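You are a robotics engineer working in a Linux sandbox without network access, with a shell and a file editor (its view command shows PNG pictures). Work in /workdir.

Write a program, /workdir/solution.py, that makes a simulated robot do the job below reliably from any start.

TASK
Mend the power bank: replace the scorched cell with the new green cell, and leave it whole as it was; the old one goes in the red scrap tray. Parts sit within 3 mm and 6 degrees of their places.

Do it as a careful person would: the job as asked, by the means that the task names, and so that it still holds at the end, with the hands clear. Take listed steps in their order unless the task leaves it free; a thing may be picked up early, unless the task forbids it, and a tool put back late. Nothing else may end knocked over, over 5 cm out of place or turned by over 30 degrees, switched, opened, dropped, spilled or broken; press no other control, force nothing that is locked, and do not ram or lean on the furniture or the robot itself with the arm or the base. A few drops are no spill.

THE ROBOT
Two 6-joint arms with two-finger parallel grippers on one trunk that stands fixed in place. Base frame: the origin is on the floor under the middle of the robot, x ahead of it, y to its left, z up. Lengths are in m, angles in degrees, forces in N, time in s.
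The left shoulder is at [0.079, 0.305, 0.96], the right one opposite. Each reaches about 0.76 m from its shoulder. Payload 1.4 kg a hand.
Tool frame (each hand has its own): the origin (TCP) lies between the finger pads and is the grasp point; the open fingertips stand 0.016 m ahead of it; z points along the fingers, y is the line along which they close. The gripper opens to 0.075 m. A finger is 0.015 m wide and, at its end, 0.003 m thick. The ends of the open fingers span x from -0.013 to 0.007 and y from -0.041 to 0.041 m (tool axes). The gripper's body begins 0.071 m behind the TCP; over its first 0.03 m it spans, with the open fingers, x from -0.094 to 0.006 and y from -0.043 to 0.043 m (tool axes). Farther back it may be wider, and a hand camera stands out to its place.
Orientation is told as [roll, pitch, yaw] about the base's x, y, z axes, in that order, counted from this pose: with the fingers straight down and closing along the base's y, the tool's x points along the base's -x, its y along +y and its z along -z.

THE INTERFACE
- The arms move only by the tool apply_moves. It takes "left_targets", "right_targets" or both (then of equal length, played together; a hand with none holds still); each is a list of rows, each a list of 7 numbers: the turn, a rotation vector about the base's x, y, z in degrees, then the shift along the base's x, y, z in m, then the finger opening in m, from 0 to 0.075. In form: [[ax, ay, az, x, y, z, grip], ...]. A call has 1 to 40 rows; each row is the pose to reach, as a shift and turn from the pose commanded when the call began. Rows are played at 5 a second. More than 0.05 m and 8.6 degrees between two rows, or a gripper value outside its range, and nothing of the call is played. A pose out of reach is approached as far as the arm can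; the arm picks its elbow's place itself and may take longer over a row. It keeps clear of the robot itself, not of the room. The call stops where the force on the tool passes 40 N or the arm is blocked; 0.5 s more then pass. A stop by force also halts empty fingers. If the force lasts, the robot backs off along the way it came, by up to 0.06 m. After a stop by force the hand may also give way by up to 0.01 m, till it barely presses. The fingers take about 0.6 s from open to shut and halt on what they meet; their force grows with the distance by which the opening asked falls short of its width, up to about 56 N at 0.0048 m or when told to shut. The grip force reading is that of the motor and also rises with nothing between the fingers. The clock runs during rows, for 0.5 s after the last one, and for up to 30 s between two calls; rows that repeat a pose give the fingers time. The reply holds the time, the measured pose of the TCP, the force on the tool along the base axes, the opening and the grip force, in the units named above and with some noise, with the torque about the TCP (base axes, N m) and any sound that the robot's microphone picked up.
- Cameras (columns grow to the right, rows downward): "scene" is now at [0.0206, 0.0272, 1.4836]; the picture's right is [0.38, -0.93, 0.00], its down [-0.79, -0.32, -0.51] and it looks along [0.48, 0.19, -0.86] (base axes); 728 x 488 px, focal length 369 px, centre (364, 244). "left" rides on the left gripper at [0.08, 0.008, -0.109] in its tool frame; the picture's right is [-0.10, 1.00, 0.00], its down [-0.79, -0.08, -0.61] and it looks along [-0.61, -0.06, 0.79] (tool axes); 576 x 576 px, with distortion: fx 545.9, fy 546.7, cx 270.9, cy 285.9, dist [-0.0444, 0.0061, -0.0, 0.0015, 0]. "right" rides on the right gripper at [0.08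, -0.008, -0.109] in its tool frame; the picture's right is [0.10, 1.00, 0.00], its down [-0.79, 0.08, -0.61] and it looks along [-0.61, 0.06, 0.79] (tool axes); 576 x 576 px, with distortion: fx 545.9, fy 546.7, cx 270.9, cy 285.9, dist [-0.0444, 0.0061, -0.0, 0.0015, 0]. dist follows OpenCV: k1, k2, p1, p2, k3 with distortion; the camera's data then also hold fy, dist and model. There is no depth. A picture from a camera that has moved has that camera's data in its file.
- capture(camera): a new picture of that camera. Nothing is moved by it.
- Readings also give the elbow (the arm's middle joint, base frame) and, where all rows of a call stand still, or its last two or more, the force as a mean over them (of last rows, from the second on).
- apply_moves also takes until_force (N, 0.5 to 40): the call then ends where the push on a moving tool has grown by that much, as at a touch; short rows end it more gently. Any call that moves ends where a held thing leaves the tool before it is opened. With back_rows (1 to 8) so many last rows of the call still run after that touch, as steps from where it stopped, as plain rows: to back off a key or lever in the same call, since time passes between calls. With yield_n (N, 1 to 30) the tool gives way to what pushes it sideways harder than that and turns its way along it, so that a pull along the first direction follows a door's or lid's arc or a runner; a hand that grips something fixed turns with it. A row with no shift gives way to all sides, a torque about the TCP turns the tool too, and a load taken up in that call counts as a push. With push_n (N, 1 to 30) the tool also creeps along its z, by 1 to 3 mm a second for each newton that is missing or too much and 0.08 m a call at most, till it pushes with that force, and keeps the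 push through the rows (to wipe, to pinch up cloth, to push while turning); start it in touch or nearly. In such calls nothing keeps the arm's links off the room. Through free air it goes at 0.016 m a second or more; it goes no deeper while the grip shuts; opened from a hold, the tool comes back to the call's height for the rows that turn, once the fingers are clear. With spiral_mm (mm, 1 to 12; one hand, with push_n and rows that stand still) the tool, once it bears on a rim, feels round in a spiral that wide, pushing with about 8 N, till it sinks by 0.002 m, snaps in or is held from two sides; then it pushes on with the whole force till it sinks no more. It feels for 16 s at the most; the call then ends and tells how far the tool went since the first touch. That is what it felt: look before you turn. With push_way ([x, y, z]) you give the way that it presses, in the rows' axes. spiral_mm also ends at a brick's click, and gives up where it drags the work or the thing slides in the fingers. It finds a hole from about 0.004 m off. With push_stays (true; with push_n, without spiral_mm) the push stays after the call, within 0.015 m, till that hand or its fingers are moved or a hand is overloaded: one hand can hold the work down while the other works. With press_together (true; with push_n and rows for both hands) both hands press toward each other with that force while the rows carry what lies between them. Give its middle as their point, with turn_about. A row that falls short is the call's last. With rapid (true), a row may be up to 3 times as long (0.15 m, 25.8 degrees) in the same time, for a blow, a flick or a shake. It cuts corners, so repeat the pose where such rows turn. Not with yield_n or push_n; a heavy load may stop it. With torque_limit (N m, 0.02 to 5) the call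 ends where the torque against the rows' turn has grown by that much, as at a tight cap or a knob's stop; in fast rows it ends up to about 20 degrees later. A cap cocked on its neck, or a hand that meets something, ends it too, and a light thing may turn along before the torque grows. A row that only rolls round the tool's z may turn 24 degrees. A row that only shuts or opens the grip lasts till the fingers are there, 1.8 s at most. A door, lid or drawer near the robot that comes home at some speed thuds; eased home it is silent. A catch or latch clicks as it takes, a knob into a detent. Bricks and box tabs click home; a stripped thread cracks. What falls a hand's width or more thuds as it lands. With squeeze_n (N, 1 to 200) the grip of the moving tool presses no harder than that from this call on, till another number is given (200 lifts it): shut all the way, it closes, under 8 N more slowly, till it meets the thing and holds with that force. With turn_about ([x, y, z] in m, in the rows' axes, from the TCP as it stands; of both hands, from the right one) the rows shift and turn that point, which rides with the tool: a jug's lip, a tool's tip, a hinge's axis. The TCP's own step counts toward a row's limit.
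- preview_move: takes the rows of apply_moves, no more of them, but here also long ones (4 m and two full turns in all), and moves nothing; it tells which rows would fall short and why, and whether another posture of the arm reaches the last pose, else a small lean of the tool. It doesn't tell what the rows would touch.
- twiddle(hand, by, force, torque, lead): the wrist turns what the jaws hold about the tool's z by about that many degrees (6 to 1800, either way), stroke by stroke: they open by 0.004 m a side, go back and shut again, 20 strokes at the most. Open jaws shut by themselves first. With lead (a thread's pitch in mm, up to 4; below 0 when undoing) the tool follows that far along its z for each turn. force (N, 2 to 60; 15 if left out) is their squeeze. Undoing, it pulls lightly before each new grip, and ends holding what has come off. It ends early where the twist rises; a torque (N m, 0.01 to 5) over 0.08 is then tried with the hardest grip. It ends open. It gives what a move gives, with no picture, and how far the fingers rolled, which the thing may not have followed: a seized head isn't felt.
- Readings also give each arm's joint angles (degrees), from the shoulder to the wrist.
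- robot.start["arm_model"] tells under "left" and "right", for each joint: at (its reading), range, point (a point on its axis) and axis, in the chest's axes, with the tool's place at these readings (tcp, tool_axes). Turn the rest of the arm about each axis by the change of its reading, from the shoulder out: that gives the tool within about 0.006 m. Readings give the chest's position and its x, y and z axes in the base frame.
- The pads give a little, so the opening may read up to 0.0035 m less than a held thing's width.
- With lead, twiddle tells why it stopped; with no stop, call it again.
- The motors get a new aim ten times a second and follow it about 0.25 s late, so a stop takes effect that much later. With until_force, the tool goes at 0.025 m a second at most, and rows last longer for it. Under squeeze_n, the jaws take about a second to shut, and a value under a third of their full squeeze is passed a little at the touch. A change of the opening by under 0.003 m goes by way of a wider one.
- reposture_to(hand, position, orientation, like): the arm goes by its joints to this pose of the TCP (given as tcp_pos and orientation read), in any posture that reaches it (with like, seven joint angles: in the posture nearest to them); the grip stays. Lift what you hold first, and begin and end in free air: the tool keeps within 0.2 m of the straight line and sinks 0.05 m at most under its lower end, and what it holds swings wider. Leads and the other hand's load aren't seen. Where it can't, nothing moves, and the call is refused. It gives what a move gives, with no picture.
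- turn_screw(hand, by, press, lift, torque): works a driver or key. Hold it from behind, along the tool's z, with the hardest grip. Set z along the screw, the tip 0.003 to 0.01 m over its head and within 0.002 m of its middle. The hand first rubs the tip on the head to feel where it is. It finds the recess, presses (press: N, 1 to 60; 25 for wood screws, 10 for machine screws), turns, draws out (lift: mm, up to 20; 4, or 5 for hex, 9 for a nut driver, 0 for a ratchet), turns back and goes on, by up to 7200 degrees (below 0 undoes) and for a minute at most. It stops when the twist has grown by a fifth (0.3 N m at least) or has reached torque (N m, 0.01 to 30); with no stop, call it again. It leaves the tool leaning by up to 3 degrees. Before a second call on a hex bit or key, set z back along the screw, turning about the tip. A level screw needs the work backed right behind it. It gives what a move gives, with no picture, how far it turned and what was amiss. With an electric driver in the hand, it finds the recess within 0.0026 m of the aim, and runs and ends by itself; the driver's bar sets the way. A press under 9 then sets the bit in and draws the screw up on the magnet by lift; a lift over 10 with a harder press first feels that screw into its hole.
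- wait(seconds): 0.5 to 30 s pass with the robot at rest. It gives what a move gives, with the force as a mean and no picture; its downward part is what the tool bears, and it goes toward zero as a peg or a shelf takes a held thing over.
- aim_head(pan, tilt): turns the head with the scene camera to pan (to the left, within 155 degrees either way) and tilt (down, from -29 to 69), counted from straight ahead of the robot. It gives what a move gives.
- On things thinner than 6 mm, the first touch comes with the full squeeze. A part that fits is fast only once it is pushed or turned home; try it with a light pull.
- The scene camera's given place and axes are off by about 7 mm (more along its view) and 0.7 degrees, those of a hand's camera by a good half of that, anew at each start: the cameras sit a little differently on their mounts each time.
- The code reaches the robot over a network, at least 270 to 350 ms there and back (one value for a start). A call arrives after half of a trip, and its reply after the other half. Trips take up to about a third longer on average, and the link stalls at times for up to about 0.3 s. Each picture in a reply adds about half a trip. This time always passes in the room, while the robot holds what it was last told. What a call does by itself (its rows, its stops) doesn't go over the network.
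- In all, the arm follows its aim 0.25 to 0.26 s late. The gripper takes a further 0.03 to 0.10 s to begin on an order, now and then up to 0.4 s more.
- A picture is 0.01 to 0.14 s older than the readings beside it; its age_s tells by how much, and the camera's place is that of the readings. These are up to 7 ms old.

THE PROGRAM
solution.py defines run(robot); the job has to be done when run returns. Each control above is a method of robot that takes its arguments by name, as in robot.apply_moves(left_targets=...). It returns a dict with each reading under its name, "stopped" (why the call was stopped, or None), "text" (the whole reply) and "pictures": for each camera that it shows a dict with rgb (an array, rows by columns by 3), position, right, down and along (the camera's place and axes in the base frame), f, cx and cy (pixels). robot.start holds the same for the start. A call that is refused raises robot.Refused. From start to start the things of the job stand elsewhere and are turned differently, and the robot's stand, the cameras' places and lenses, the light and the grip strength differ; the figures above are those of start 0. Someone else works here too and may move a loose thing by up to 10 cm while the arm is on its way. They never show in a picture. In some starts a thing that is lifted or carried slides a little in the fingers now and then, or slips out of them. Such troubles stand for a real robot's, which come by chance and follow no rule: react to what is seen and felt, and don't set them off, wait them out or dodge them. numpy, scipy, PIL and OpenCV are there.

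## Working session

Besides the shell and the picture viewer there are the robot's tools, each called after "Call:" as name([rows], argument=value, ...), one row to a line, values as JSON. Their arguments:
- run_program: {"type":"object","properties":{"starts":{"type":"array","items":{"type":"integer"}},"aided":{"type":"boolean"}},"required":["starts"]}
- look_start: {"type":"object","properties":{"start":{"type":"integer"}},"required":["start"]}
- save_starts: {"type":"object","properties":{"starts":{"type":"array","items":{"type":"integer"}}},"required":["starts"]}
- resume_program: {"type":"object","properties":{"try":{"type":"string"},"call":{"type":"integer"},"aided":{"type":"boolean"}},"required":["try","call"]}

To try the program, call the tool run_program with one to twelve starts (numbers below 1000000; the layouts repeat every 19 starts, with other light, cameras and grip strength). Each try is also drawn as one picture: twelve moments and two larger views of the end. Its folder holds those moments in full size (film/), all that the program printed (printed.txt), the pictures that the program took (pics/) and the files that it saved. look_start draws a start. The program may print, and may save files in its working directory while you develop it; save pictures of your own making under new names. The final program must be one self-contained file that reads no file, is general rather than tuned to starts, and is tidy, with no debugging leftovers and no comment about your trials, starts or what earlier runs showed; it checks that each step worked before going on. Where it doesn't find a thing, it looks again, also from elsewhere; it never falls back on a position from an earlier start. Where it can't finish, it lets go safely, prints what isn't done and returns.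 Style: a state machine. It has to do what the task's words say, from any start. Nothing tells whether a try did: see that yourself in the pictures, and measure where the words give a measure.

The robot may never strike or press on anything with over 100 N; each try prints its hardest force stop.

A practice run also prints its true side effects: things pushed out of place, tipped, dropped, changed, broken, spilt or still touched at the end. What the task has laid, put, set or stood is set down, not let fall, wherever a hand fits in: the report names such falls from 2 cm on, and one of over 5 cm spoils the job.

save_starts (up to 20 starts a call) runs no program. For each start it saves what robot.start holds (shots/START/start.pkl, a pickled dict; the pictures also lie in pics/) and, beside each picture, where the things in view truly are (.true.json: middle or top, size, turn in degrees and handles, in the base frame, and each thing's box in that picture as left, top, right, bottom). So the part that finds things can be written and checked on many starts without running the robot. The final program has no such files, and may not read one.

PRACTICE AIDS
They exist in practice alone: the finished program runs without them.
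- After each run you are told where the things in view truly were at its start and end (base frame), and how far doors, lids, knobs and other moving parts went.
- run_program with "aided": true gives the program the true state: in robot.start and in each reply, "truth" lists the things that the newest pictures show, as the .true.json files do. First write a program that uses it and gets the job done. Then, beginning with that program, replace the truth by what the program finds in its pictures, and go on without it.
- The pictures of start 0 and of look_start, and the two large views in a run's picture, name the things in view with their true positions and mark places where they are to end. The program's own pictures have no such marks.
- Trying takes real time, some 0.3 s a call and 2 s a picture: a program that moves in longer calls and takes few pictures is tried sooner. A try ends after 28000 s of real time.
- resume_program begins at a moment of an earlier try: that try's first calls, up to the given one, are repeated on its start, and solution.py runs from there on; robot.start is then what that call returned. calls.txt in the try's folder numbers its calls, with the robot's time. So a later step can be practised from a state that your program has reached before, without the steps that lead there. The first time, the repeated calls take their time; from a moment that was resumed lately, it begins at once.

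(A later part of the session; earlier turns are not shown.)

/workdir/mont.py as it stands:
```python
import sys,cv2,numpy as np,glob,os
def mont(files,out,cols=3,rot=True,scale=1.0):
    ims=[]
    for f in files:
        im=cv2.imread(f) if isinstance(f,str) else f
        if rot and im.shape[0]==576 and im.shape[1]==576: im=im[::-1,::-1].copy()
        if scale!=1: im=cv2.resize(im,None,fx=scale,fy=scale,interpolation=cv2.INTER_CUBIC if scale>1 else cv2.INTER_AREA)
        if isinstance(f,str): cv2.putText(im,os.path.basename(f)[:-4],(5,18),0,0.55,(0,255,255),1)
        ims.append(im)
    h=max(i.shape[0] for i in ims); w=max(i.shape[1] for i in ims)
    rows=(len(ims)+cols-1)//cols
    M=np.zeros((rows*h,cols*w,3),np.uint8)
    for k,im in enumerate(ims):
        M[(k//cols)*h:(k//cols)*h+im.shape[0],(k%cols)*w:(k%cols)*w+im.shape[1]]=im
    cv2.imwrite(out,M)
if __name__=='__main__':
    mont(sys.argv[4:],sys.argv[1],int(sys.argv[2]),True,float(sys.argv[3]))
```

View /workdir/v/m.png

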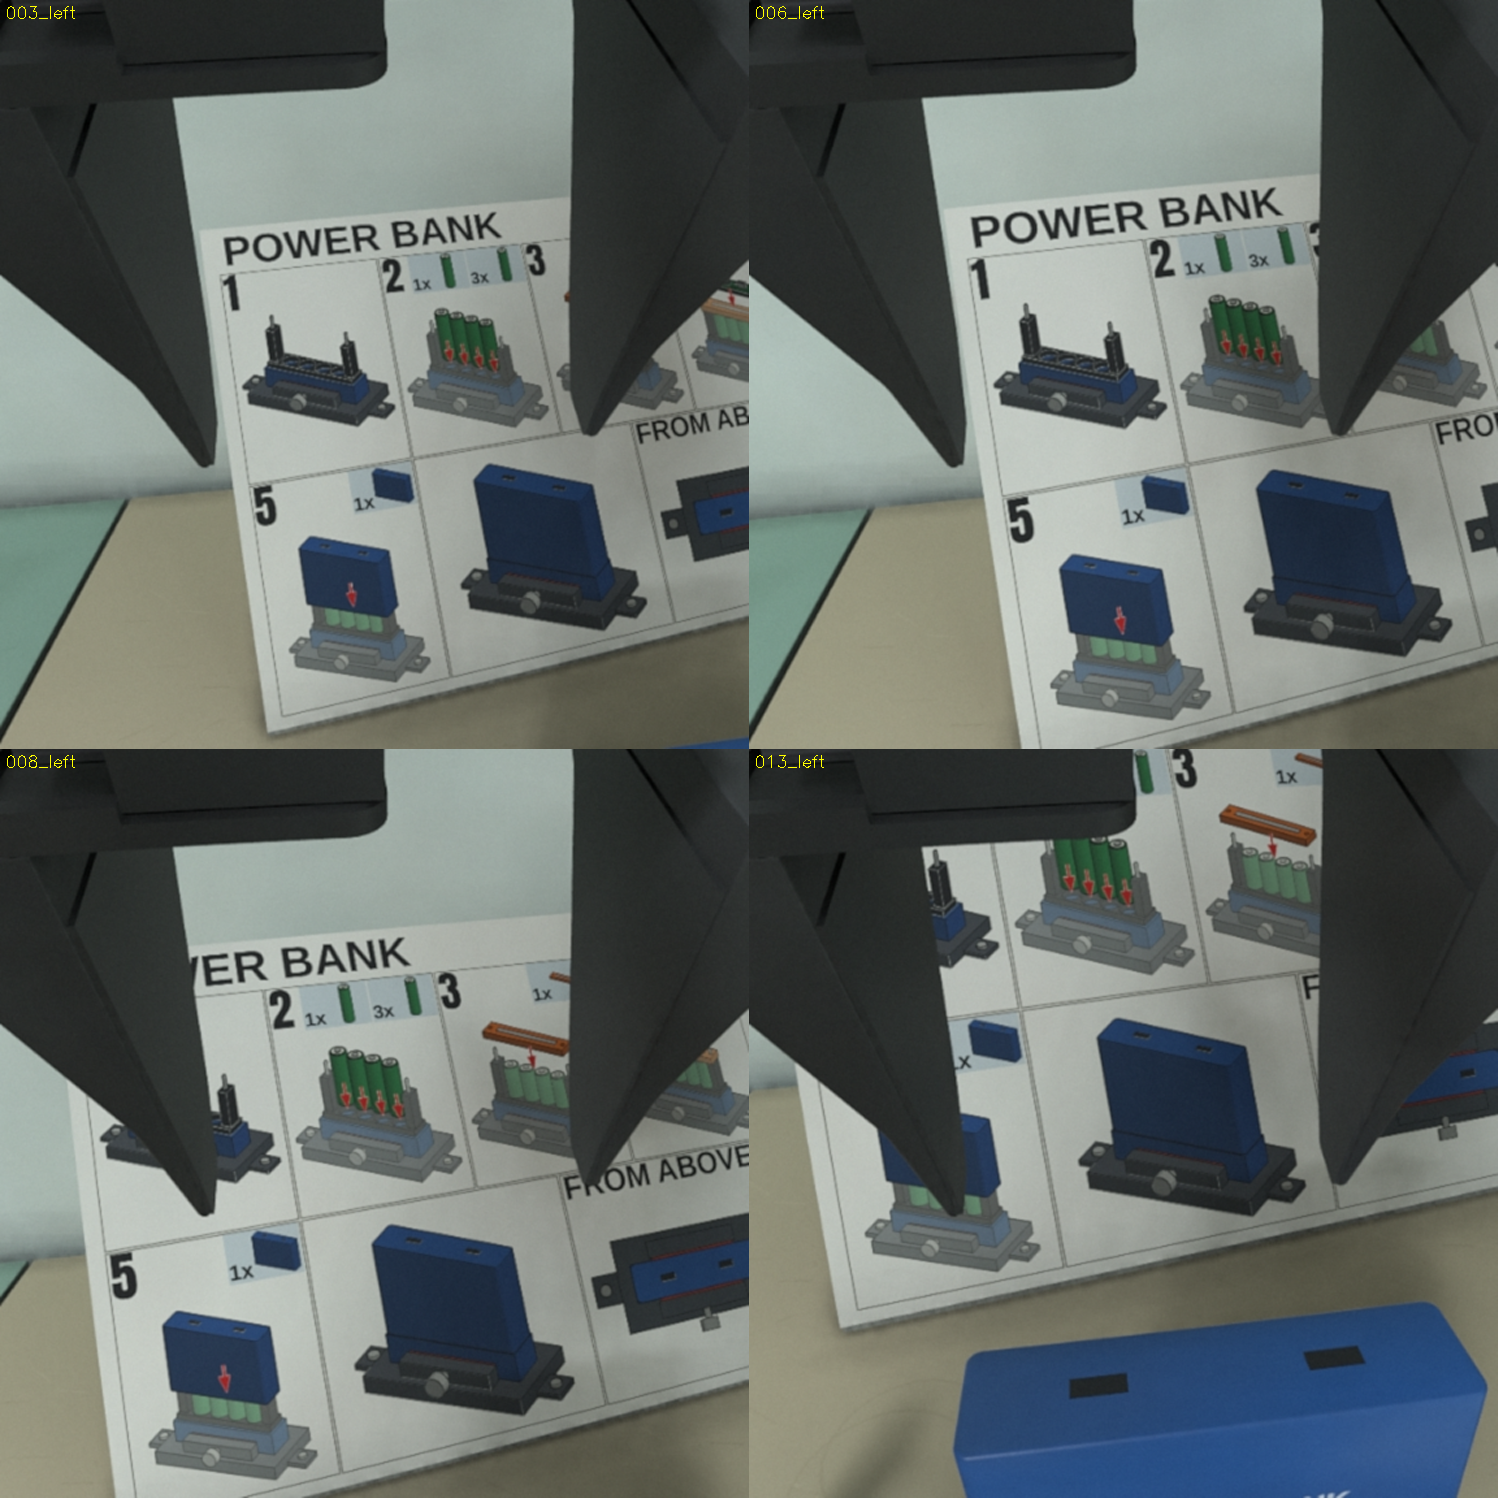

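```bash
cd /workdir && cat > kin.py <<'EOF'
import numpy as np, pickle
from scipy.spatial.transform import Rotation as Rot
from scipy.optimize import least_squares
R0=np.diag([-1.,1.,-1.])
def Rof(o): return Rot.from_euler('xyz',o,degrees=True).as_matrix()@R0
J=[0,1,3,4,5,6]
class Kin:
    def __init__(s,start,side):
        m=start['arm_model'][side]; c=np.array(start['chest position']); A=np.array(start['chest axes']).T
        s.at=np.radians(np.array(m['at'])[J]); s.rng=np.radians(np.array(m['range'])[J])
        s.pt=np.array(m['point'])[J]@A.T+c; s.ax=np.array(m['axis'])[J]@A.T; s.ax/=np.linalg.norm(s.ax,axis=1)[:,None]
        s.tcp=A@np.array(m['tcp'])+c; s.Rt=Rot.from_matrix(A@np.array(m['tool_axes']).T).as_matrix()
    def fk(s,q,full=False):
        R=np.eye(3); t=np.zeros(3); P=[];X=[]
        for i in range(6):
            P.append(R@s.pt[i]+t); X.append(R@s.ax[i])
            Ri=Rot.from_rotvec(s.ax[i]*(q[i]-s.at[i])).as_matrix()
            t=t+R@(s.pt[i]-Ri@s.pt[i]); R=R@Ri
        if full: return R@s.tcp+t,R@s.Rt,np.array(P),np.array(X)
        return R@s.tcp+t,R@s.Rt
    def ik(s,p,R,q0=None):
        q=s.at.copy() if q0 is None else q0.copy()
        for it in range(60):
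            a,b,P,X=s.fk(q,True)
            e=np.r_[p-a,0.2*Rot.from_matrix(R@b.T).as_rotvec()]
            if np.linalg.norm(e)<1e-5: break
            Jm=np.vstack([np.cross(X,a-P).T,0.2*X.T])
            dq=np.linalg.solve(Jm.T@Jm+1e-5*np.eye(6),Jm.T@e)
            dq*=min(1,0.3/np.abs(dq).max())
            q=np.clip(q+dq,s.rng[:,0],s.rng[:,1])
        return q,np.linalg.norm(e)
EOF
python3 -c "
from kin import *
np.set_printoptions(precision=4,suppress=True,linewidth=200)
d=pickle.load(open('shots/1/start.pkl','rb'))
K={s:Kin(d,s) for s in ['left','right']}
p,R=K['left'].fk(np.radians([17.1, 28.1, 89.3, 57.9, 73.6, -72.2])); print(p,Rot.from_matrix(R@R0.T).as_euler('xyz',degrees=True))
p,R=K['left'].fk(np.radians([38.1, 58.9, 17.2, 79.5, 107.6, 33.9])); print(p,Rot.from_matrix(R@R0.T).as_euler('xyz',degrees=True))
for b,yaw,side in [((.467,.283),-45,'left'),((.502,.247),-45,'left'),((.396,.354),-45,'left'),((.48,-.03),90,'right'),((.48,-.03),-90,'right'),((.48,-.03),-90,'left'),((.53,-.18),90,'right'),((.53,-.18),-90,'right'),((.48,-.13),90,'right'),((.624,.029),-30,'left')]:
    base=K[side].pt[0][:2]; r=np.array(b)-base; rh=np.r_[r/np.linalg.norm(r),0]
    print(b,yaw,side,'dist',np.linalg.norm(r))
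    for z in [0.75,0.8,0.83,0.86,0.9,0.92,0.95]:
        for t in range(0,60):
            R=Rot.from_rotvec(np.cross([0,0,-1],rh)*np.radians(t)).as_matrix()@Rof([0,0,yaw])
            q,e=K[side].ik(np.r_[b,z],R)
            if e<1e-4: print('   z',z,'tilt',t,np.degrees(q).round(0)); break
"
```

```text
[0.4367 0.177  0.8879] [ -0.4798 -17.0394 -89.9079]
[ 0.4978 -0.0092  0.98  ] [ -0.1241 -29.764   -0.3361]
(0.467, 0.283) -45 left dist 0.40745479503866444
   z 0.75 tilt 0 [  6.  52.  84.  44.  90. -39.]
   z 0.8 tilt 0 [  6.  46.  82.  52.  90. -39.]
   z 0.83 tilt 0 [  6.  44.  79.  57.  90. -39.]
   z 0.86 tilt 0 [  6.  42.  75.  63.  90. -39.]
   z 0.9 tilt 0 [  6.  40.  69.  71.  90. -39.]
   z 0.92 tilt 0 [  6.  40.  65.  76.  90. -39.]
   z 0.95 tilt 0 [  6.  40.  57.  83.  90. -39.]
(0.502, 0.247) -45 left dist 0.44526554998113205
   z 0.75 tilt 0 [ 10.  60.  67.  53.  90. -35.]
   z 0.8 tilt 0 [ 10.  56.  64.  60.  90. -35.]
   z 0.83 tilt 0 [ 10.  54.  61.  66.  90. -35.]
   z 0.86 tilt 0 [ 10.  52.  56.  71.  90. -35.]
   z 0.9 tilt 0 [ 10.  52.  47.  81.  90. -35.]
   z 0.92 tilt 0 [ 10.  53.  41.  86.  90. -35.]
   z 0.95 tilt 3 [ 10.  51.  39.  88.  90. -35.]
(0.396, 0.354) -45 left dist 0.3404103553066505
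   z 0.75 tilt 0 [ -4.  39. 109.  32.  90. -49.]
   z 0.8 tilt 0 [ -4.  32. 106.  42.  90. -49.]
   z 0.83 tilt 0 [ -4.  29. 104.  47.  90. -49.]
   z 0.86 tilt 0 [ -4.  26. 101.  54.  90. -49.]
   z 0.9 tilt 0 [ -4.  23.  95.  62.  90. -49.]
   z 0.92 tilt 0 [ -4.  22.  92.  66.  90. -49.]
   z 0.95 tilt 0 [ -4.  21.  86.  73.  90. -49.]
(0.48, -0.03) 90 right dist 0.49938363008813175
   z 0.75 tilt 0 [ 37.  75.  37.  68.  90. -53.]
   z 0.8 tilt 0 [ 37.  73.  30.  77.  90. -53.]
   z 0.83 tilt 1 [ 37.  71.  28.  81.  90. -53.]
   z 0.86 tilt 2 [ 37.  72.  19.  88.  90. -53.]
   z 0.9 tilt 6 [ 37.  63.  28.  84.  90. -53.]
   z 0.92 tilt 8 [ 37.  60.  28.  84.  91. -53.]
   z 0.95 tilt 11 [ 37.  57.  27.  85.  91. -53.]
(0.48, -0.03) -90 right dist 0.49938363008813175
   z 0.75 tilt 14 [ 28.  49.  92.  25.  89. 118.]
   z 0.8 tilt 14 [ 28.  43.  90.  33.  89. 118.]
   z 0.83 tilt 14 [ 28.  40.  88.  38.  89. 118.]
   z 0.86 tilt 14 [ 28.  38.  85.  43.  89. 118.]
   z 0.9 tilt 14 [ 28.  35.  80.  51.  89. 118.]
   z 0.92 tilt 14 [ 28.  34.  76.  55.  89. 118.]
   z 0.95 tilt 14 [ 28.  34.  70.  62.  89. 118.]
(0.48, -0.03) -90 left dist 0.5342134498494024
   z 0.75 tilt 7 [ 42.  81.  25.  67.  90. -48.]
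   z 0.8 tilt 8 [ 42.  77.  21.  74.  91. -48.]
   z 0.83 tilt 10 [ 42.  71.  28.  72.  91. -48.]
   z 0.86 tilt 11 [ 42.  72.  19.  78.  91. -48.]
   z 0.9 tilt 14 [ 42.  67.  19.  80.  91. -48.]
   z 0.92 tilt 16 [ 42.  63.  22.  79.  91. -48.]
   z 0.95 tilt 19 [ 42.  60.  22.  79.  91. -48.]
(0.53, -0.18) 90 right dist 0.4851742058271441
   z 0.75 tilt 0 [ 19.  65.  58.  57.  90. -71.]
   z 0.8 tilt 0 [ 19.  61.  54.  65.  90. -71.]
   z 0.83 tilt 0 [ 19.  59.  50.  71.  90. -71.]
   z 0.86 tilt 0 [ 19.  59.  44.  77.  90. -71.]
   z 0.9 tilt 1 [ 19.  59.  36.  85.  90. -71.]
   z 0.92 tilt 3 [ 19.  56.  36.  85.  90. -71.]
   z 0.95 tilt 6 [ 19.  53.  34.  87.  91. -71.]
(0.53, -0.18) -90 right dist 0.4851742058271441
   z 0.75 tilt 0 [ 9. 59. 69. 52. 90. 99.]
   z 0.8 tilt 0 [ 9. 54. 66. 59. 90. 99.]
   z 0.83 tilt 0 [ 9. 52. 63. 65. 90. 99.]
   z 0.86 tilt 0 [ 9. 51. 59. 70. 90. 99.]
   z 0.9 tilt 0 [ 9. 51. 50. 79. 90. 99.]
   z 0.92 tilt 0 [ 9. 51. 44. 84. 90. 99.]
   z 0.95 tilt 3 [ 9. 48. 43. 86. 90. 99.]
(0.48, -0.13) 90 right dist 0.4531931266027762
   z 0.75 tilt 0 [ 27.  58.  71.  51.  90. -63.]
   z 0.8 tilt 0 [ 27.  53.  68.  58.  90. -63.]
   z 0.83 tilt 0 [ 27.  51.  65.  64.  90. -63.]
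   z 0.86 tilt 0 [ 27.  50.  61.  69.  90. -63.]
   z 0.9 tilt 0 [ 27.  49.  53.  78.  90. -63.]
   z 0.92 tilt 0 [ 27.  50.  48.  83.  90. -63.]
   z 0.95 tilt 2 [ 27.  48.  43.  87.  90. -63.]
(0.624, 0.029) -30 left dist 0.6258193109836098
   z 0.75 tilt 32 [26. 86. 18. 44. 90. -4.]
   z 0.8 tilt 33 [26. 80. 18. 48. 90. -4.]
   z 0.83 tilt 34 [26. 80. 14. 53. 90. -4.]
   z 0.86 tilt 36 [26. 72. 24. 49. 90. -4.]
   z 0.9 tilt 39 [26. 66. 28. 48. 90. -4.]
   z 0.92 tilt 40 [26. 66. 23. 51. 90. -4.]
   z 0.95 tilt 43 [26. 61. 27. 49. 90. -4.]
```

```bash
cd /workdir && cat > explib.py <<'EOF'
import numpy as np, cv2, json, pickle
from scipy.spatial.transform import Rotation as Rot
np.set_printoptions(precision=4,suppress=True,linewidth=200)
R0=np.diag([-1.,1.,-1.])
def Rof(o): return Rot.from_euler('xyz',o,degrees=True).as_matrix()@R0
SKIP=('monitor','lens','knob','camera','leaflet','focus','holder')
class Arm:
    def __init__(s,robot,side):
        s.r=robot; s.side=side; s.last=robot.start
        if side+'_tcp_pos' not in s.last: s.last=robot.wait(seconds=0.5)
        s.grip=min(0.075,s.last[side+'_finger_gap']+0.0002)
        s.cp=s.p.copy(); s.cR=s.R.copy(); s.log=[]
    @property
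    def p(s): return np.array(s.last[s.side+'_tcp_pos'])
    @property
    def R(s): return Rof(s.last[s.side+'_orientation'])
    def show(s,tag=''):
        l=s.last;h=s.side
        ex=[x for x in l['text'].split('\n') if not x.startswith(('left','right','clock','chest','head'))]
        print(tag,'t',l['clock'],'cmd',s.cp.round(4),'p',l[h+'_tcp_pos'],'o',l[h+'_orientation'],'F',l[h+'_ft_force'],'gap',l[h+'_finger_gap'],l[h+'_grip_force'],'stop',l['stopped'],ex)
    def go(s,p=None,o=None,grip=None,step=0.03,astep=7,hold=0,**kw):
        p=s.cp if p is None else np.array(p,float)
        R=s.cR if o is None else Rof(o)
        if grip is not None: s.grip=grip
        d=p-s.cp; rv=Rot.from_matrix(R@s.cR.T).as_rotvec(degrees=True)
        n=int(max(1,np.ceil(np.linalg.norm(d)/step),np.ceil(np.linalg.norm(rv)/astep)))
        n=min(n,40-hold)
        rows=[[*(rv*k/n),*(d*k/n),s.grip] for k in list(range(1,n+1))+[n]*hold]
        rows=[[float(x) for x in r] for r in rows]
        s.last=s.r.apply_moves(**{s.side+'_targets':rows},**kw)
        s.cp=p.copy(); s.cR=R
        s.show('go')
        if s.last['stopped']:
            s.cp=s.p.copy(); s.cR=s.R.copy()
        return s.last
    def cap(s,cam=None,tag=''):
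        r=s.r.capture(camera=cam or s.side)
        s.log.append(dict(tag=tag,cam=cam or s.side,pic=r['pictures'][cam or s.side],truth=r.get('truth'),read={k:v for k,v in s.last.items() if k not in('pictures','truth','text')}))
        print('  cap',len(s.log)-1,tag,[(t['name'],t['centre'],t['size'],t['yaw'],t['tilt']) for t in r.get('truth',[]) if 'centre' in t and not any(k in t['name'] for k in SKIP+('tray',))] if tag else '')
        return r
    def save(s): pickle.dump(s.log,open('log.pkl','wb'))
EOF
cat > solution.py <<'EOF'
import sys; sys.path.insert(0,'/workdir')
from explib import *
def run(robot):
    L=Arm(robot,'left')
    c=np.array([0.467,0.283,0]); u=np.array([1,-1,0])/2**.5; n=np.array([1,1,0])/2**.5; z=np.array([0,0,1.])
    r=robot.preview_move(left_targets=[[0,0,0,0.1,0,0,0.07],[0,0,0,0.5,0,0,0.07]]); print(r)
    L.go(c-0.06*n+0.92*z,[0,0,45]); L.cap(tag='a')
    L.go(c-0.07*n+0.84*z,[0,-10,45]); L.cap()
    L.go(c-0.05*n-0.04*u+0.87*z,[0,0,0]); L.cap()
    L.go(c-0.04*u+0.89*z,[0,0,-45]); L.cap()
    L.go(c+0.0*u+0.89*z,[0,10,-45]); L.cap()
    L.go(c+0.0*u+0.88*z,[0,0,-45]); L.cap()
    L.go(c+0.826*z,[0,0,-45],step=0.01); L.cap()
    L.go(grip=0.0,squeeze_n=30); L.cap(tag='grip')
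    for k in range(1,8):
        L.go(c+(0.826+0.003*k)*z)
    L.cap(tag='lift')
    L.go(c+0.88*z,step=0.01);L.cap(tag='lift')
    L.go(c+0.93*z,step=0.01);L.cap(tag='lift')
    L.go(c-0.12*n+0.93*z);L.cap(tag='away'); L.cap('scene',tag='sc')
    L.go(c-0.12*n+0.80*z);L.cap(tag='away')
    L.go(c-0.12*n+0.775*z,step=0.003,until_force=6);L.cap(tag='down')
    L.go(grip=0.06);
    L.go(c-0.12*n+0.90*z,grip=0.075);L.cap(tag='up')
    L.go(c-0.06*n+0.92*z,[0,0,45]); L.cap(tag='a')
    L.go(c-0.04*n+0.86*z,[0,-10,45]); L.cap()
    L.go(c-0.02*n-0.02*u+0.87*z,[0,0,0]); L.cap()
    L.go(c-0.04*u+0.89*z,[0,0,-45]); L.cap()
    L.go(c+0.0*u+0.88*z,[0,10,-45]); L.cap()
    L.go(c+0.0*u+0.87*z,[0,0,-45]); L.cap(tag='b')
    L.save()
EOF
```

```text
(no output)
```

Call:
run_program(starts=[0], aided=true)

```text
start 0: the program ran to its end; ended at 58 s after 51 calls; force stops 0; side effects: none; picture: runs/003_start0/film.png
truly, at the start (base frame, m): new green cell middle [0.456, 0.149, 0.763], turned -107.0 degrees; blue cover middle [0.467, 0.283, 0.807], turned -45.0 degrees; red scrap tray top [0.269, 0.368, 0.734], turned -45.0 degrees; red scrap tray middle [0.269, 0.368, 0.742], turned -45.0 degrees; power bank leaflet middle [0.614, 0.469, 0.863], turned -50.0 degrees; small monitor middle [0.255, 0.728, 0.775], turned -45.0 degrees; wooden monitor holder middle [0.255, 0.728, 0.739], turned -45.0 degrees
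truly, at the end (base frame, m): green cell middle [0.444, 0.305, 0.783], turned -45.0 degrees; green cell middle [0.459, 0.29, 0.783], turned -45.0 degrees; new green cell middle [0.456, 0.149, 0.763], turned -107.0 degrees; green cell middle [0.489, 0.261, 0.783], turned -45.0 degrees; orange contact bridge middle [0.467, 0.283, 0.82], turned -45.0 degrees; charging board middle [0.467, 0.283, 0.834], turned -45.0 degrees; blue cover middle [0.381, 0.197, 0.769], turned -45.0 degrees; scorched cell middle [0.474, 0.275, 0.783], turned -45.0 degrees; red scrap tray top [0.269, 0.368, 0.734], turned -45.0 degrees; white cell holder middle [0.544, 0.106, 0.739], turned -45.0 degrees; power bank leaflet middle [0.614, 0.469, 0.863], turned -50.0 degrees; red scrap tray middle [0.269, 0.368, 0.742], turned -45.0 degrees
p None []
go t 42.7 cmd [0.3821 0.1981 0.9   ] p [0.3813, 0.1988, 0.8947] o [-0.3, 0.3, -45.0] F [-2.3, 1.4, -0.5] gap 0.0745 0.0 stop None []
  cap 15 up [('green cell', [0.444, 0.305, 0.783], [0.018, 0.018, 0.065], -45.0, 0), ('green cell', [0.459, 0.29, 0.783], [0.018, 0.018, 0.065], -45.0, 0), ('new green cell', [0.456, 0.149, 0.763], [0.018, 0.018, 0.065], -107.0, 0), ('green cell', [0.489, 0.261, 0.783], [0.018, 0.018, 0.065], -45.0, 0), ('orange contact bridge', [0.467, 0.283, 0.82], [0.108, 0.022, 0.009], -45.0, 0), ('charging board', [0.467, 0.283, 0.834], [0.108, 0.022, 0.017], -45.0, 0), ('blue cover', [0.381, 0.197, 0.769], [0.116, 0.03, 0.078], -45.0, 0), ('scorched cell', [0.474, 0.275, 0.783], [0.018, 0.018, 0.065], -45.0, 0)]
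go t 46.6 cmd [0.4246 0.2406 0.92  ] p [0.4224, 0.2388, 0.916] o [0.6, 0.4, 44.6] F [-0.8, 1.1, -1.2] gap 0.0745 0.2 stop None []
  cap 16 a [('green cell', [0.444, 0.305, 0.783], [0.018, 0.018, 0.065], -45.0, 0), ('green cell', [0.459, 0.29, 0.783], [0.018, 0.018, 0.065], -45.0, 0), ('new green cell', [0.456, 0.149, 0.763], [0.018, 0.018, 0.065], -107.0, 0), ('green cell', [0.489, 0.261, 0.783], [0.018, 0.018, 0.065], -45.0, 0), ('orange contact bridge', [0.467, 0.283, 0.82], [0.108, 0.022, 0.009], -45.0, 0), ('charging board', [0.467, 0.283, 0.834], [0.108, 0.022, 0.017], -45.0, 0), ('blue cover', [0.381, 0.197, 0.769], [0.116, 0.03, 0.078], -45.0, 0), ('scorched cell', [0.474, 0.275, 0.783], [0.018, 0.018, 0.065], -45.0, 0)]
go t 48.5 cmd [0.4387 0.2547 0.86  ] p [0.4411, 0.2547, 0.8626] o [-0.2, -10.0, 45.0] F [0.0, 0.5, 0.8] gap 0.0745 0.1 stop None []
  cap 17  
go t 51.2 cmd [0.4387 0.283  0.87  ] p [0.4378, 0.282, 0.87] o [0.2, 0.0, -0.1] F [-5.2, 0.5, -0.9] gap 0.0745 0.0 stop None []
  cap 18  
go t 53.9 cmd [0.4387 0.3113 0.89  ] p [0.4393, 0.3118, 0.8877] o [0.0, 0.3, -44.6] F [4.4, -0.4, -0.3] gap 0.0745 0.2 stop None []
  cap 19  
go t 55.7 cmd [0.467 0.283 0.88 ] p [0.4654, 0.284, 0.8798] o [0.0, 9.9, -44.9] F [-5.9, 0.4, -0.7] gap 0.0745 0.1 stop None []
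  cap 20  
go t 57.4 cmd [0.467 0.283 0.87 ] p [0.4673, 0.2826, 0.8682] o [0.1, 0.2, -44.9] F [4.1, -0.7, 0.6] gap 0.0745 0.1 stop None []
  cap 21 b [('new green cell', [0.456, 0.149, 0.763], [0.018, 0.018, 0.065], -107.0, 0), ('orange contact bridge', [0.467, 0.283, 0.82], [0.108, 0.022, 0.009], -45.0, 0), ('charging board', [0.467, 0.283, 0.834], [0.108, 0.022, 0.017], -45.0, 0), ('blue cover', [0.381, 0.197, 0.769], [0.116, 0.03, 0.078], -45.0, 0)]
```

```bash
cd /workdir && cut -c1-230 runs/003_start0/printed.txt | head -46; ls runs/003_start0; f=($(ls runs/003_start0/pics/*_left.png)); python3 mont.py v/m.png 3 0.9 ${f[@]:1:9};  python3 mont.py v/m2.png 3 1 ${f[@]:16:6}
```

```text
{'stopped': None, 'text': 'left hand would fall short: row 2 (row 2: joint 4 at its end (1 is at the shoulder); short by 0.36 m and 0.0 degrees; no clear posture reaches the last pose from here)', 'left hand would fall short': 'ro
go t 2.6 cmd [0.4246 0.2406 0.92  ] p [0.4227, 0.2423, 0.921] o [-0.1, 0.2, 45.1] F [-5.1, 0.5, -0.9] gap 0.0749 0.1 stop None []
  cap 0 a [('new green cell', [0.456, 0.149, 0.763], [0.018, 0.018, 0.065], -107.0, 0), ('blue cover', [0.467, 0.283, 0.807], [0.116, 0.03, 0.078], -45.0, 0)]
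go t 4.5 cmd [0.4175 0.2335 0.84  ] p [0.4174, 0.2342, 0.8385] o [0.2, -9.6, 44.9] F [2.0, 0.7, -1.0] gap 0.0749 0.0 stop None []
  cap 1  
go t 7.2 cmd [0.4034 0.2759 0.87  ] p [0.403, 0.2758, 0.8713] o [0.2, -0.4, 0.3] F [-1.6, -0.4, -0.2] gap 0.0749 0.0 stop None []
  cap 2  
go t 9.9 cmd [0.4387 0.3113 0.89  ] p [0.4394, 0.3109, 0.8912] o [0.2, -0.2, -45.0] F [3.1, -0.3, -0.1] gap 0.0749 0.0 stop None []
  cap 3  
go t 11.7 cmd [0.467 0.283 0.89 ] p [0.4663, 0.2828, 0.8916] o [-0.2, 9.9, -44.9] F [-5.7, 1.8, -1.3] gap 0.0749 0.1 stop None []
  cap 4  
go t 13.4 cmd [0.467 0.283 0.88 ] p [0.4673, 0.2823, 0.8791] o [-0.1, 0.3, -44.9] F [6.1, -0.7, 0.3] gap 0.0749 0.1 stop None []
  cap 5  
go t 15.9 cmd [0.467 0.283 0.826] p [0.4683, 0.2828, 0.8292] o [0.3, -0.2, -45.0] F [-0.9, 0.0, 1.3] gap 0.0749 0.1 stop None []
  cap 6  
go t 19.4 cmd [0.467 0.283 0.826] p [0.4678, 0.2823, 0.8267] o [0.2, -0.1, -45.2] F [-2.3, 0.7, -0.4] gap 0.0296 27.1 stop None []
  cap 7 grip [('new green cell', [0.456, 0.149, 0.763], [0.018, 0.018, 0.065], -107.0, 0), ('blue cover', [0.467, 0.283, 0.807], [0.116, 0.03, 0.078], -45.0, 0)]
go t 20.9 cmd [0.467 0.283 0.829] p [0.4677, 0.2825, 0.8271] o [0.1, 0.0, -45.2] F [-2.1, -0.1, -1.2] gap 0.0296 26.5 stop None []
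go t 21.9 cmd [0.467 0.283 0.832] p [0.4673, 0.2826, 0.8271] o [0.0, 0.2, -45.2] F [-2.6, 0.9, -3.4] gap 0.0296 27.3 stop None []
go t 23.0 cmd [0.467 0.283 0.835] p [0.4672, 0.2828, 0.8286] o [-0.1, 0.3, -45.2] F [-0.6, 0.8, -0.6] gap 0.0296 26.8 stop None ['heard: pop']
go t 24.0 cmd [0.467 0.283 0.838] p [0.4672, 0.2827, 0.8327] o [-0.2, 0.3, -45.2] F [-0.2, -0.7, -1.4] gap 0.0296 26.4 stop None []
go t 25.0 cmd [0.467 0.283 0.841] p [0.4664, 0.283, 0.8359] o [-0.2, 0.4, -45.1] F [1.2, -0.6, -0.7] gap 0.0296 27.4 stop None []
go t 26.0 cmd [0.467 0.283 0.844] p [0.4666, 0.283, 0.8378] o [-0.3, 0.5, -45.1] F [0.1, 0.5, -1.3] gap 0.0296 27.0 stop None []
go t 27.0 cmd [0.467 0.283 0.847] p [0.4662, 0.2829, 0.8408] o [-0.3, 0.5, -45.1] F [0.1, 0.4, -1.1] gap 0.0296 27.0 stop None []
  cap 8 lift [('new green cell', [0.456, 0.149, 0.763], [0.018, 0.018, 0.065], -107.0, 0), ('blue cover', [0.465, 0.283, 0.821], [0.116, 0.03, 0.078], -45.0, 1)]
go t 29.1 cmd [0.467 0.283 0.88 ] p [0.466, 0.2833, 0.8743] o [-0.3, 0.4, -45.0] F [-2.4, -0.9, -1.5] gap 0.0296 27.4 stop None []
  cap 9 lift [('new green cell', [0.456, 0.149, 0.763], [0.018, 0.018, 0.065], -107.0, 0), ('blue cover', [0.465, 0.283, 0.855], [0.116, 0.03, 0.078], -45.0, 0)]
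go t 31.6 cmd [0.467 0.283 0.93 ] p [0.466, 0.2829, 0.9241] o [-0.5, 0.7, -45.0] F [-3.4, 0.6, -2.9] gap 0.0296 26.7 stop None []
  cap 10 lift [('new green cell', [0.456, 0.149, 0.763], [0.018, 0.018, 0.065], -107.0, 0), ('blue cover', [0.464, 0.283, 0.904], [0.116, 0.03, 0.078], -45.0, 1)]
go t 33.7 cmd [0.3821 0.1981 0.93  ] p [0.3832, 0.1993, 0.9295] o [-0.4, 0.3, -44.9] F [2.9, -0.5, 0.5] gap 0.0296 27.2 stop None []
  cap 11 away [('green cell', [0.444, 0.305, 0.783], [0.018, 0.018, 0.065], -45.0, 0), ('green cell', [0.459, 0.29, 0.783], [0.018, 0.018, 0.065], -45.0, 0), ('new green cell', [0.456, 0.149, 0.763], [0.018, 0.018, 0.065], -107.0,
  cap 12 sc [('green cell', [0.444, 0.305, 0.783], [0.018, 0.018, 0.065], -45.0, 0), ('green cell', [0.459, 0.29, 0.783], [0.018, 0.018, 0.065], -45.0, 0), ('new green cell', [0.456, 0.149, 0.763], [0.018, 0.018, 0.065], -107.0, 0
go t 36.4 cmd [0.3821 0.1981 0.8   ] p [0.3831, 0.1975, 0.8033] o [-0.2, -0.2, -44.9] F [-0.7, 0.3, -0.1] gap 0.0296 26.9 stop None []
  cap 13 away [('new green cell', [0.456, 0.149, 0.763], [0.018, 0.018, 0.065], -107.0, 0), ('orange contact bridge', [0.467, 0.283, 0.82], [0.108, 0.022, 0.009], -45.0, 0), ('charging board', [0.467, 0.283, 0.834], [0.108, 0.022,
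go t 39.4 cmd [0.3821 0.1981 0.775 ] p [0.3824, 0.1979, 0.7897] o [-0.1, -0.1, -44.9] F [0.2, 0.3, 0.1] gap 0.0296 26.9 stop stopped in row 9 (left hand): the force on the tool changed by as much as was asked; the commanded pose n
  cap 14 down [('new green cell', [0.456, 0.149, 0.763], [0.018, 0.018, 0.065], -107.0, 0), ('orange contact bridge', [0.467, 0.283, 0.82], [0.108, 0.022, 0.009], -45.0, 0), ('charging board', [0.467, 0.283, 0.834], [0.108, 0.022,
go t 41.1 cmd [0.3824 0.1979 0.7897] p [0.3824, 0.198, 0.7896] o [-0.1, -0.1, -44.9] F [1.2, -0.5, 1.0] gap 0.0597 0.0 stop None []
go t 42.7 cmd [0.3821 0.1981 0.9   ] p [0.3813, 0.1988, 0.8947] o [-0.3, 0.3, -45.0] F [-2.3, 1.4, -0.5] gap 0.0745 0.0 stop None []
  cap 15 up [('green cell', [0.444, 0.305, 0.783], [0.018, 0.018, 0.065], -45.0, 0), ('green cell', [0.459, 0.29, 0.783], [0.018, 0.018, 0.065], -45.0, 0), ('new green cell', [0.456, 0.149, 0.763], [0.018, 0.018, 0.065], -107.0, 0
go t 46.6 cmd [0.4246 0.2406 0.92  ] p [0.4224, 0.2388, 0.916] o [0.6, 0.4, 44.6] F [-0.8, 1.1, -1.2] gap 0.0745 0.2 stop None []
  cap 16 a [('green cell', [0.444, 0.305, 0.783], [0.018, 0.018, 0.065], -45.0, 0), ('green cell', [0.459, 0.29, 0.783], [0.018, 0.018, 0.065], -45.0, 0), ('new green cell', [0.456, 0.149, 0.763], [0.018, 0.018, 0.065], -107.0, 0)
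go t 48.5 cmd [0.4387 0.2547 0.86  ] p [0.4411, 0.2547, 0.8626] o [-0.2, -10.0, 45.0] F [0.0, 0.5, 0.8] gap 0.0745 0.1 stop None []
  cap 17  
go t 51.2 cmd [0.4387 0.283  0.87  ] p [0.4378, 0.282, 0.87] o [0.2, 0.0, -0.1] F [-5.2, 0.5, -0.9] gap 0.0745 0.0 stop None []
  cap 18  
go t 53.9 cmd [0.4387 0.3113 0.89  ] p [0.4393, 0.3118, 0.8877] o [0.0, 0.3, -44.6] F [4.4, -0.4, -0.3] gap 0.0745 0.2 stop None []
calls.txt
film
film.png
log.pkl
pics
printed.txt
solution.py
```

View /workdir/v/m.png

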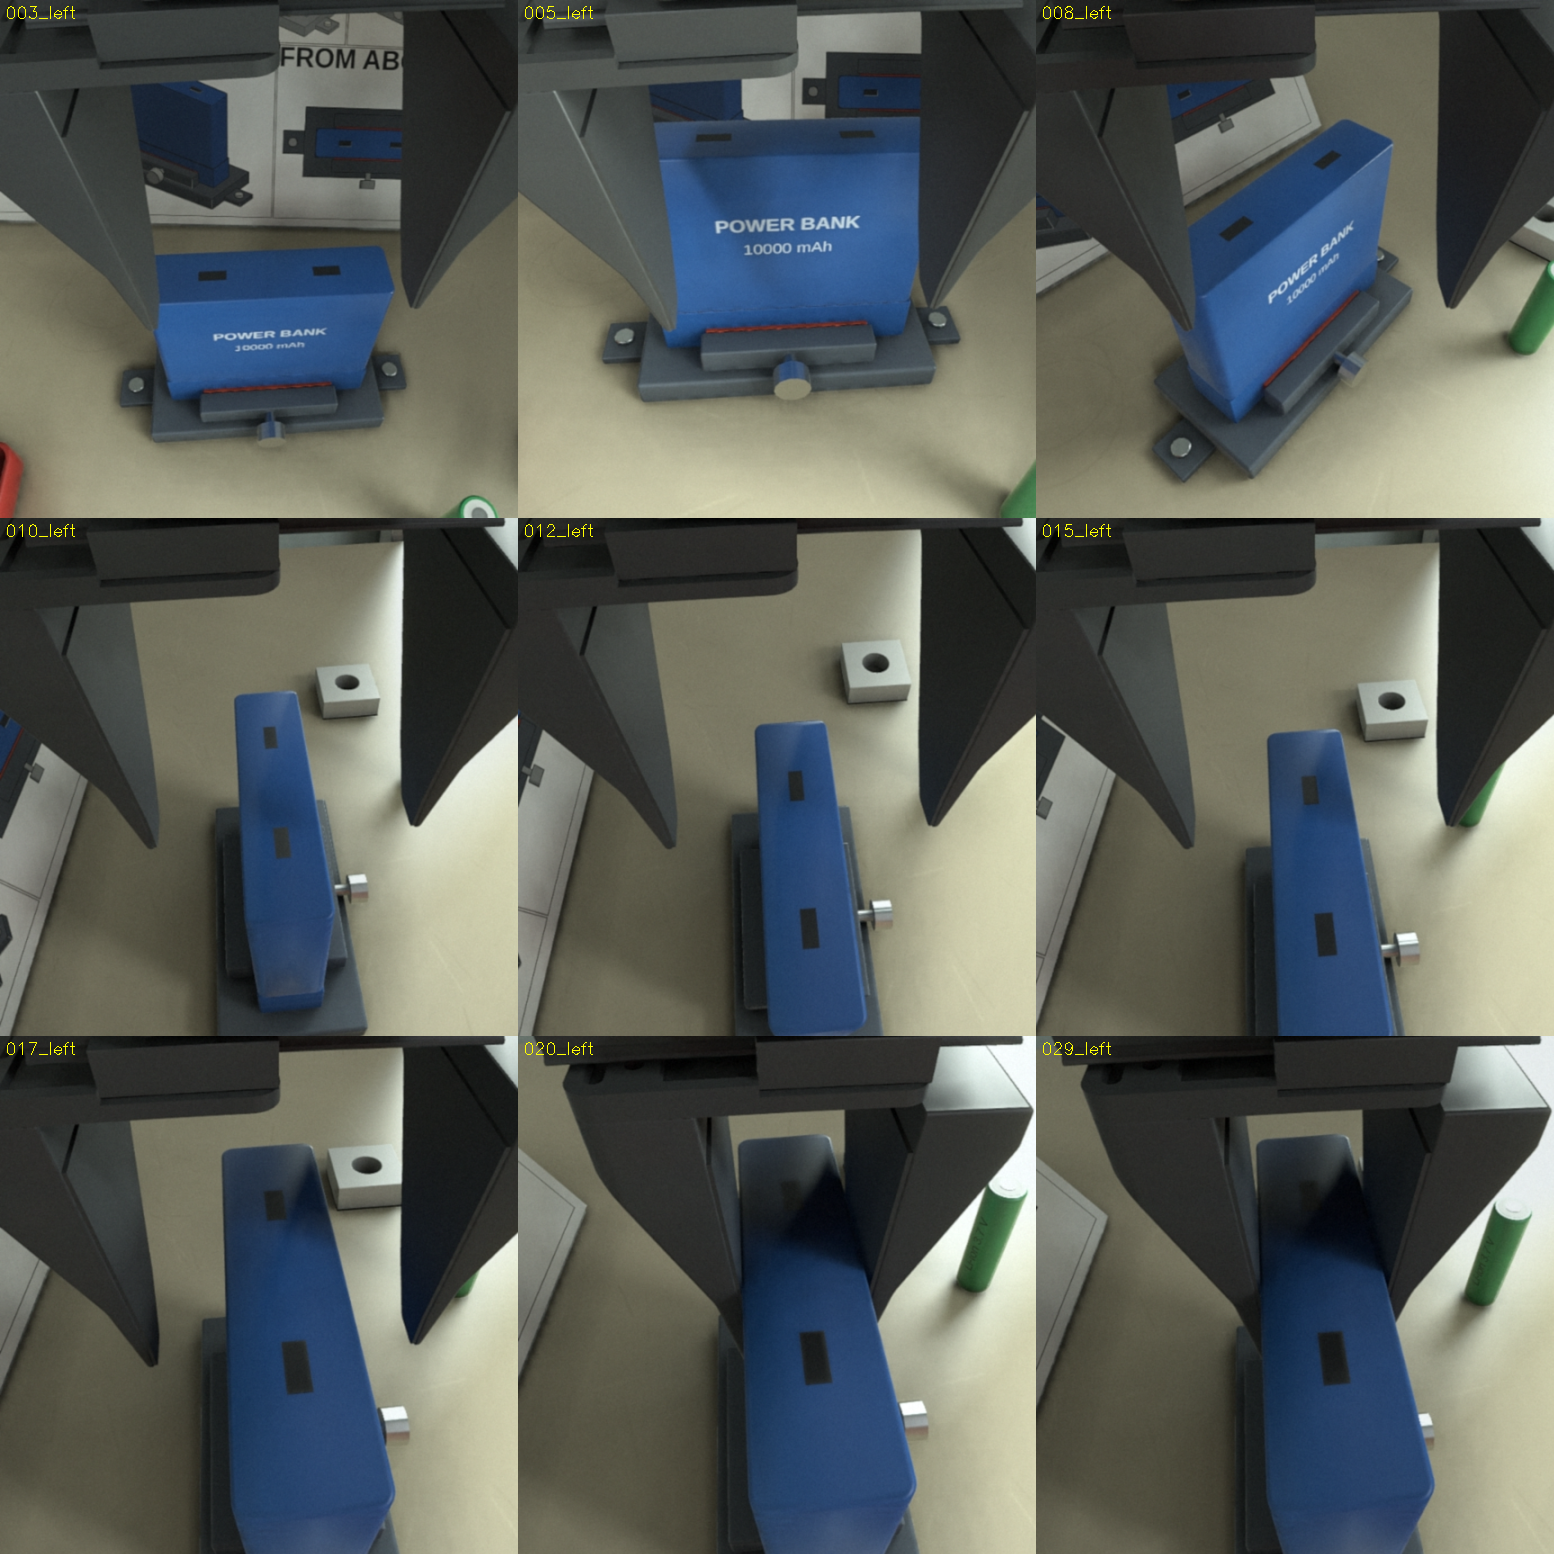

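View /workdir/v/m2.png

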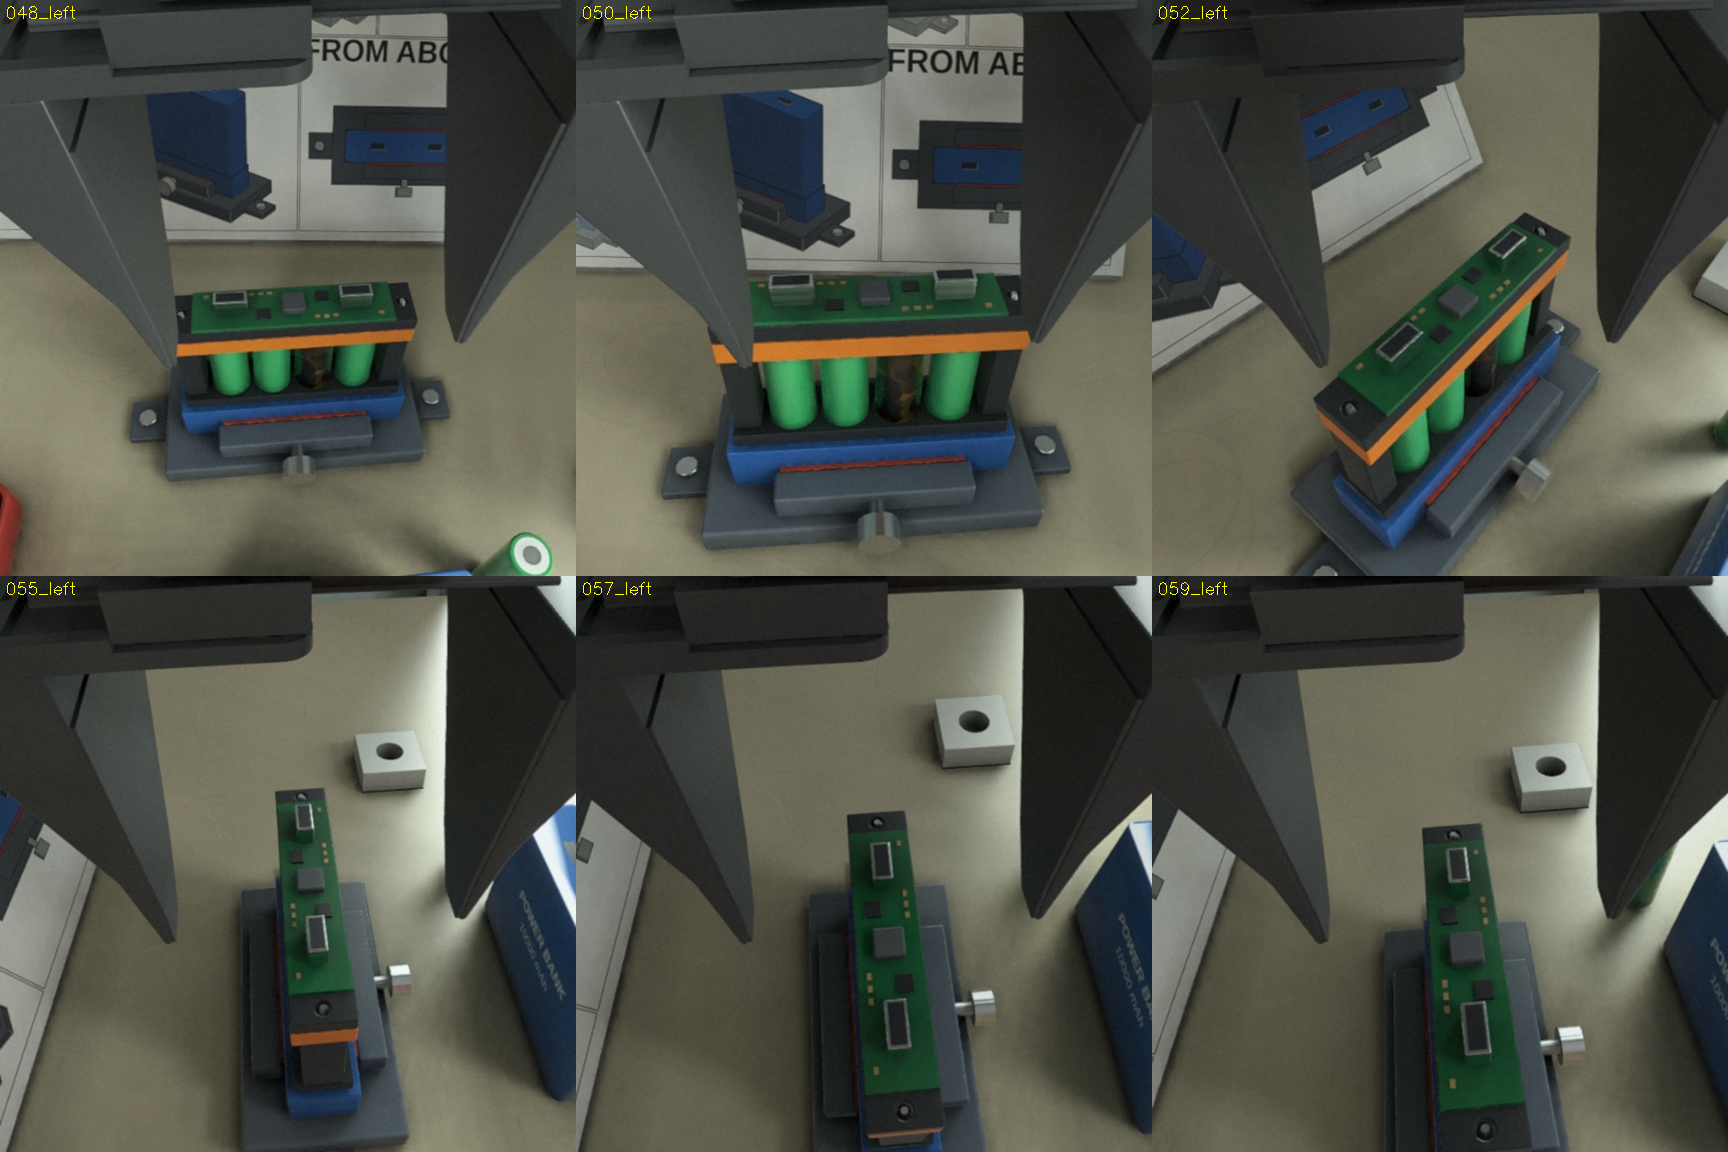

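```bash
cd /workdir && grep "stopped in" runs/003_start0/printed.txt | cut -c100-900; head -1 runs/003_start0/printed.txt; cat > solution.py <<'EOF'
import sys; sys.path.insert(0,'/workdir')
from explib import *
def run(robot):
    L=Arm(robot,'left')
    c=np.array([0.4667,0.2828,0]); u=np.array([1,-1,0])/2**.5; n=np.array([1,1,0])/2**.5; z=np.array([0,0,1.])
    L.cp=np.array([0.467,0.283,0.87]); L.cR=Rof([0,0,-45])
    p1=c-0.14*u-0.02*n; p2=c-0.14*u+0.04*n
    L.go(p1+0.87*z,grip=0.022)
    L.go(p1+0.765*z); L.go(p1+0.735*z,step=0.002,until_force=3); L.cap()
    L.go(p1+0.87*z,[0,0,-45],grip=0.045)
    L.go(c+0.87*z); L.go(c+0.840*z,step=0.005,hold=3); L.cap()
    L.go(grip=0.0,squeeze_n=30); L.cap(tag='grip')
    for k in range(1,8):
        L.go(c+(0.84+0.003*k)*z)
    L.cap(tag='lift')
    L.go(c+0.885*z,step=0.01);L.cap(tag='lift')
    L.go(c+0.885*z-0.03*n);L.cap()
    L.go(p1+0.885*z); L.go(p1+0.765*z); L.cap()
    L.go(p1+0.735*z,step=0.002,until_force=3); L.cap(tag='down')
    L.go(grip=0.045); L.go(p1+0.80*z,[0,0,-45]); L.go(grip=0.075); L.cap(tag='up')
    L.go(p1+0.79*z,[0,0,20]); L.cap()
    L.go(p1+0.90*z,[0,0,20]);
    L.go(c-0.04*n+0.86*z,[0,-10,45]); L.cap()
    L.go(c-0.02*n-0.02*u+0.87*z,[0,0,0]); L.cap()
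    L.go(c-0.04*u+0.89*z,[0,0,-45]); L.cap()
    L.go(c+0.0*u+0.86*z,[0,10,-45]); L.cap()
    L.save()
EOF
```

```text
0.1] gap 0.0296 26.9 stop stopped in row 9 (left hand): the force on the tool changed by as much as was asked; the commanded pose now lies on the row's line, as far along as the tool got ["stopped in row 9 (left hand): the force on the tool changed by as much as was asked; the commanded pose now lies on the row's line, as far along as the tool got"]
{'stopped': None, 'text': 'left hand would fall short: row 2 (row 2: joint 4 at its end (1 is at the shoulder); short by 0.36 m and 0.0 degrees; no clear posture reaches the last pose from here)', 'left hand would fall short': 'row 2 (row 2: joint 4 at its end (1 is at the shoulder); short by 0.36 m and 0.0 degrees; no clear posture reaches the last pose from here)', 'truth': [{'name': 'new green cell', 'centre': [0.456, 0.149, 0.763], 'size': [0.018, 0.018, 0.065], 'yaw': -107.0, 'tilt': 0, 'foot_top_z': [0.73, 0.795]}, {'name': 'blue cover', 'centre': [0.467, 0.283, 0.807], 'size': [0.116, 0.03, 0.078], 'yaw': -45.0, 'tilt': 0, 'foot_top_z': [0.768, 0.846]}, {'name': 'red scrap tray', 'top': [0.269, 0.368, 0.734], 'size': [0.106, 0.076], 'yaw': -45.0}, {'name': 'red scrap tray', 'centre': [0.269, 0.368, 0.742], 'size': [0.115, 0.085, 0.024], 'yaw': -45.0, 'tilt': 0, 'foot_top_z': [0.73, 0.754]}, {'name': 'power bank leaflet', 'centre': [0.614, 0.469, 0.863], 'size': [0.42, 0.193, 0.265], 'yaw': -50.0, 'tilt': 0, 'foot_top_z': [0.73, 0.995]}, {'name': 'small monitor', 'centre': [0.255, 0.728, 0.775], 'size': [0.1, 0.014, 0.08], 'yaw': -45.0, 'tilt': 0, 'foot_top_z': [0.735, 0.815]}, {'name': 'wooden monitor holder', 'centre': [0.255, 0.728, 0.739], 'size': [0.112, 0.044, 0.018], 'yaw': -45.0, 'tilt': 0, 'foot_top_z':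 [0.73, 0.748]}], 'pictures': {}}
```

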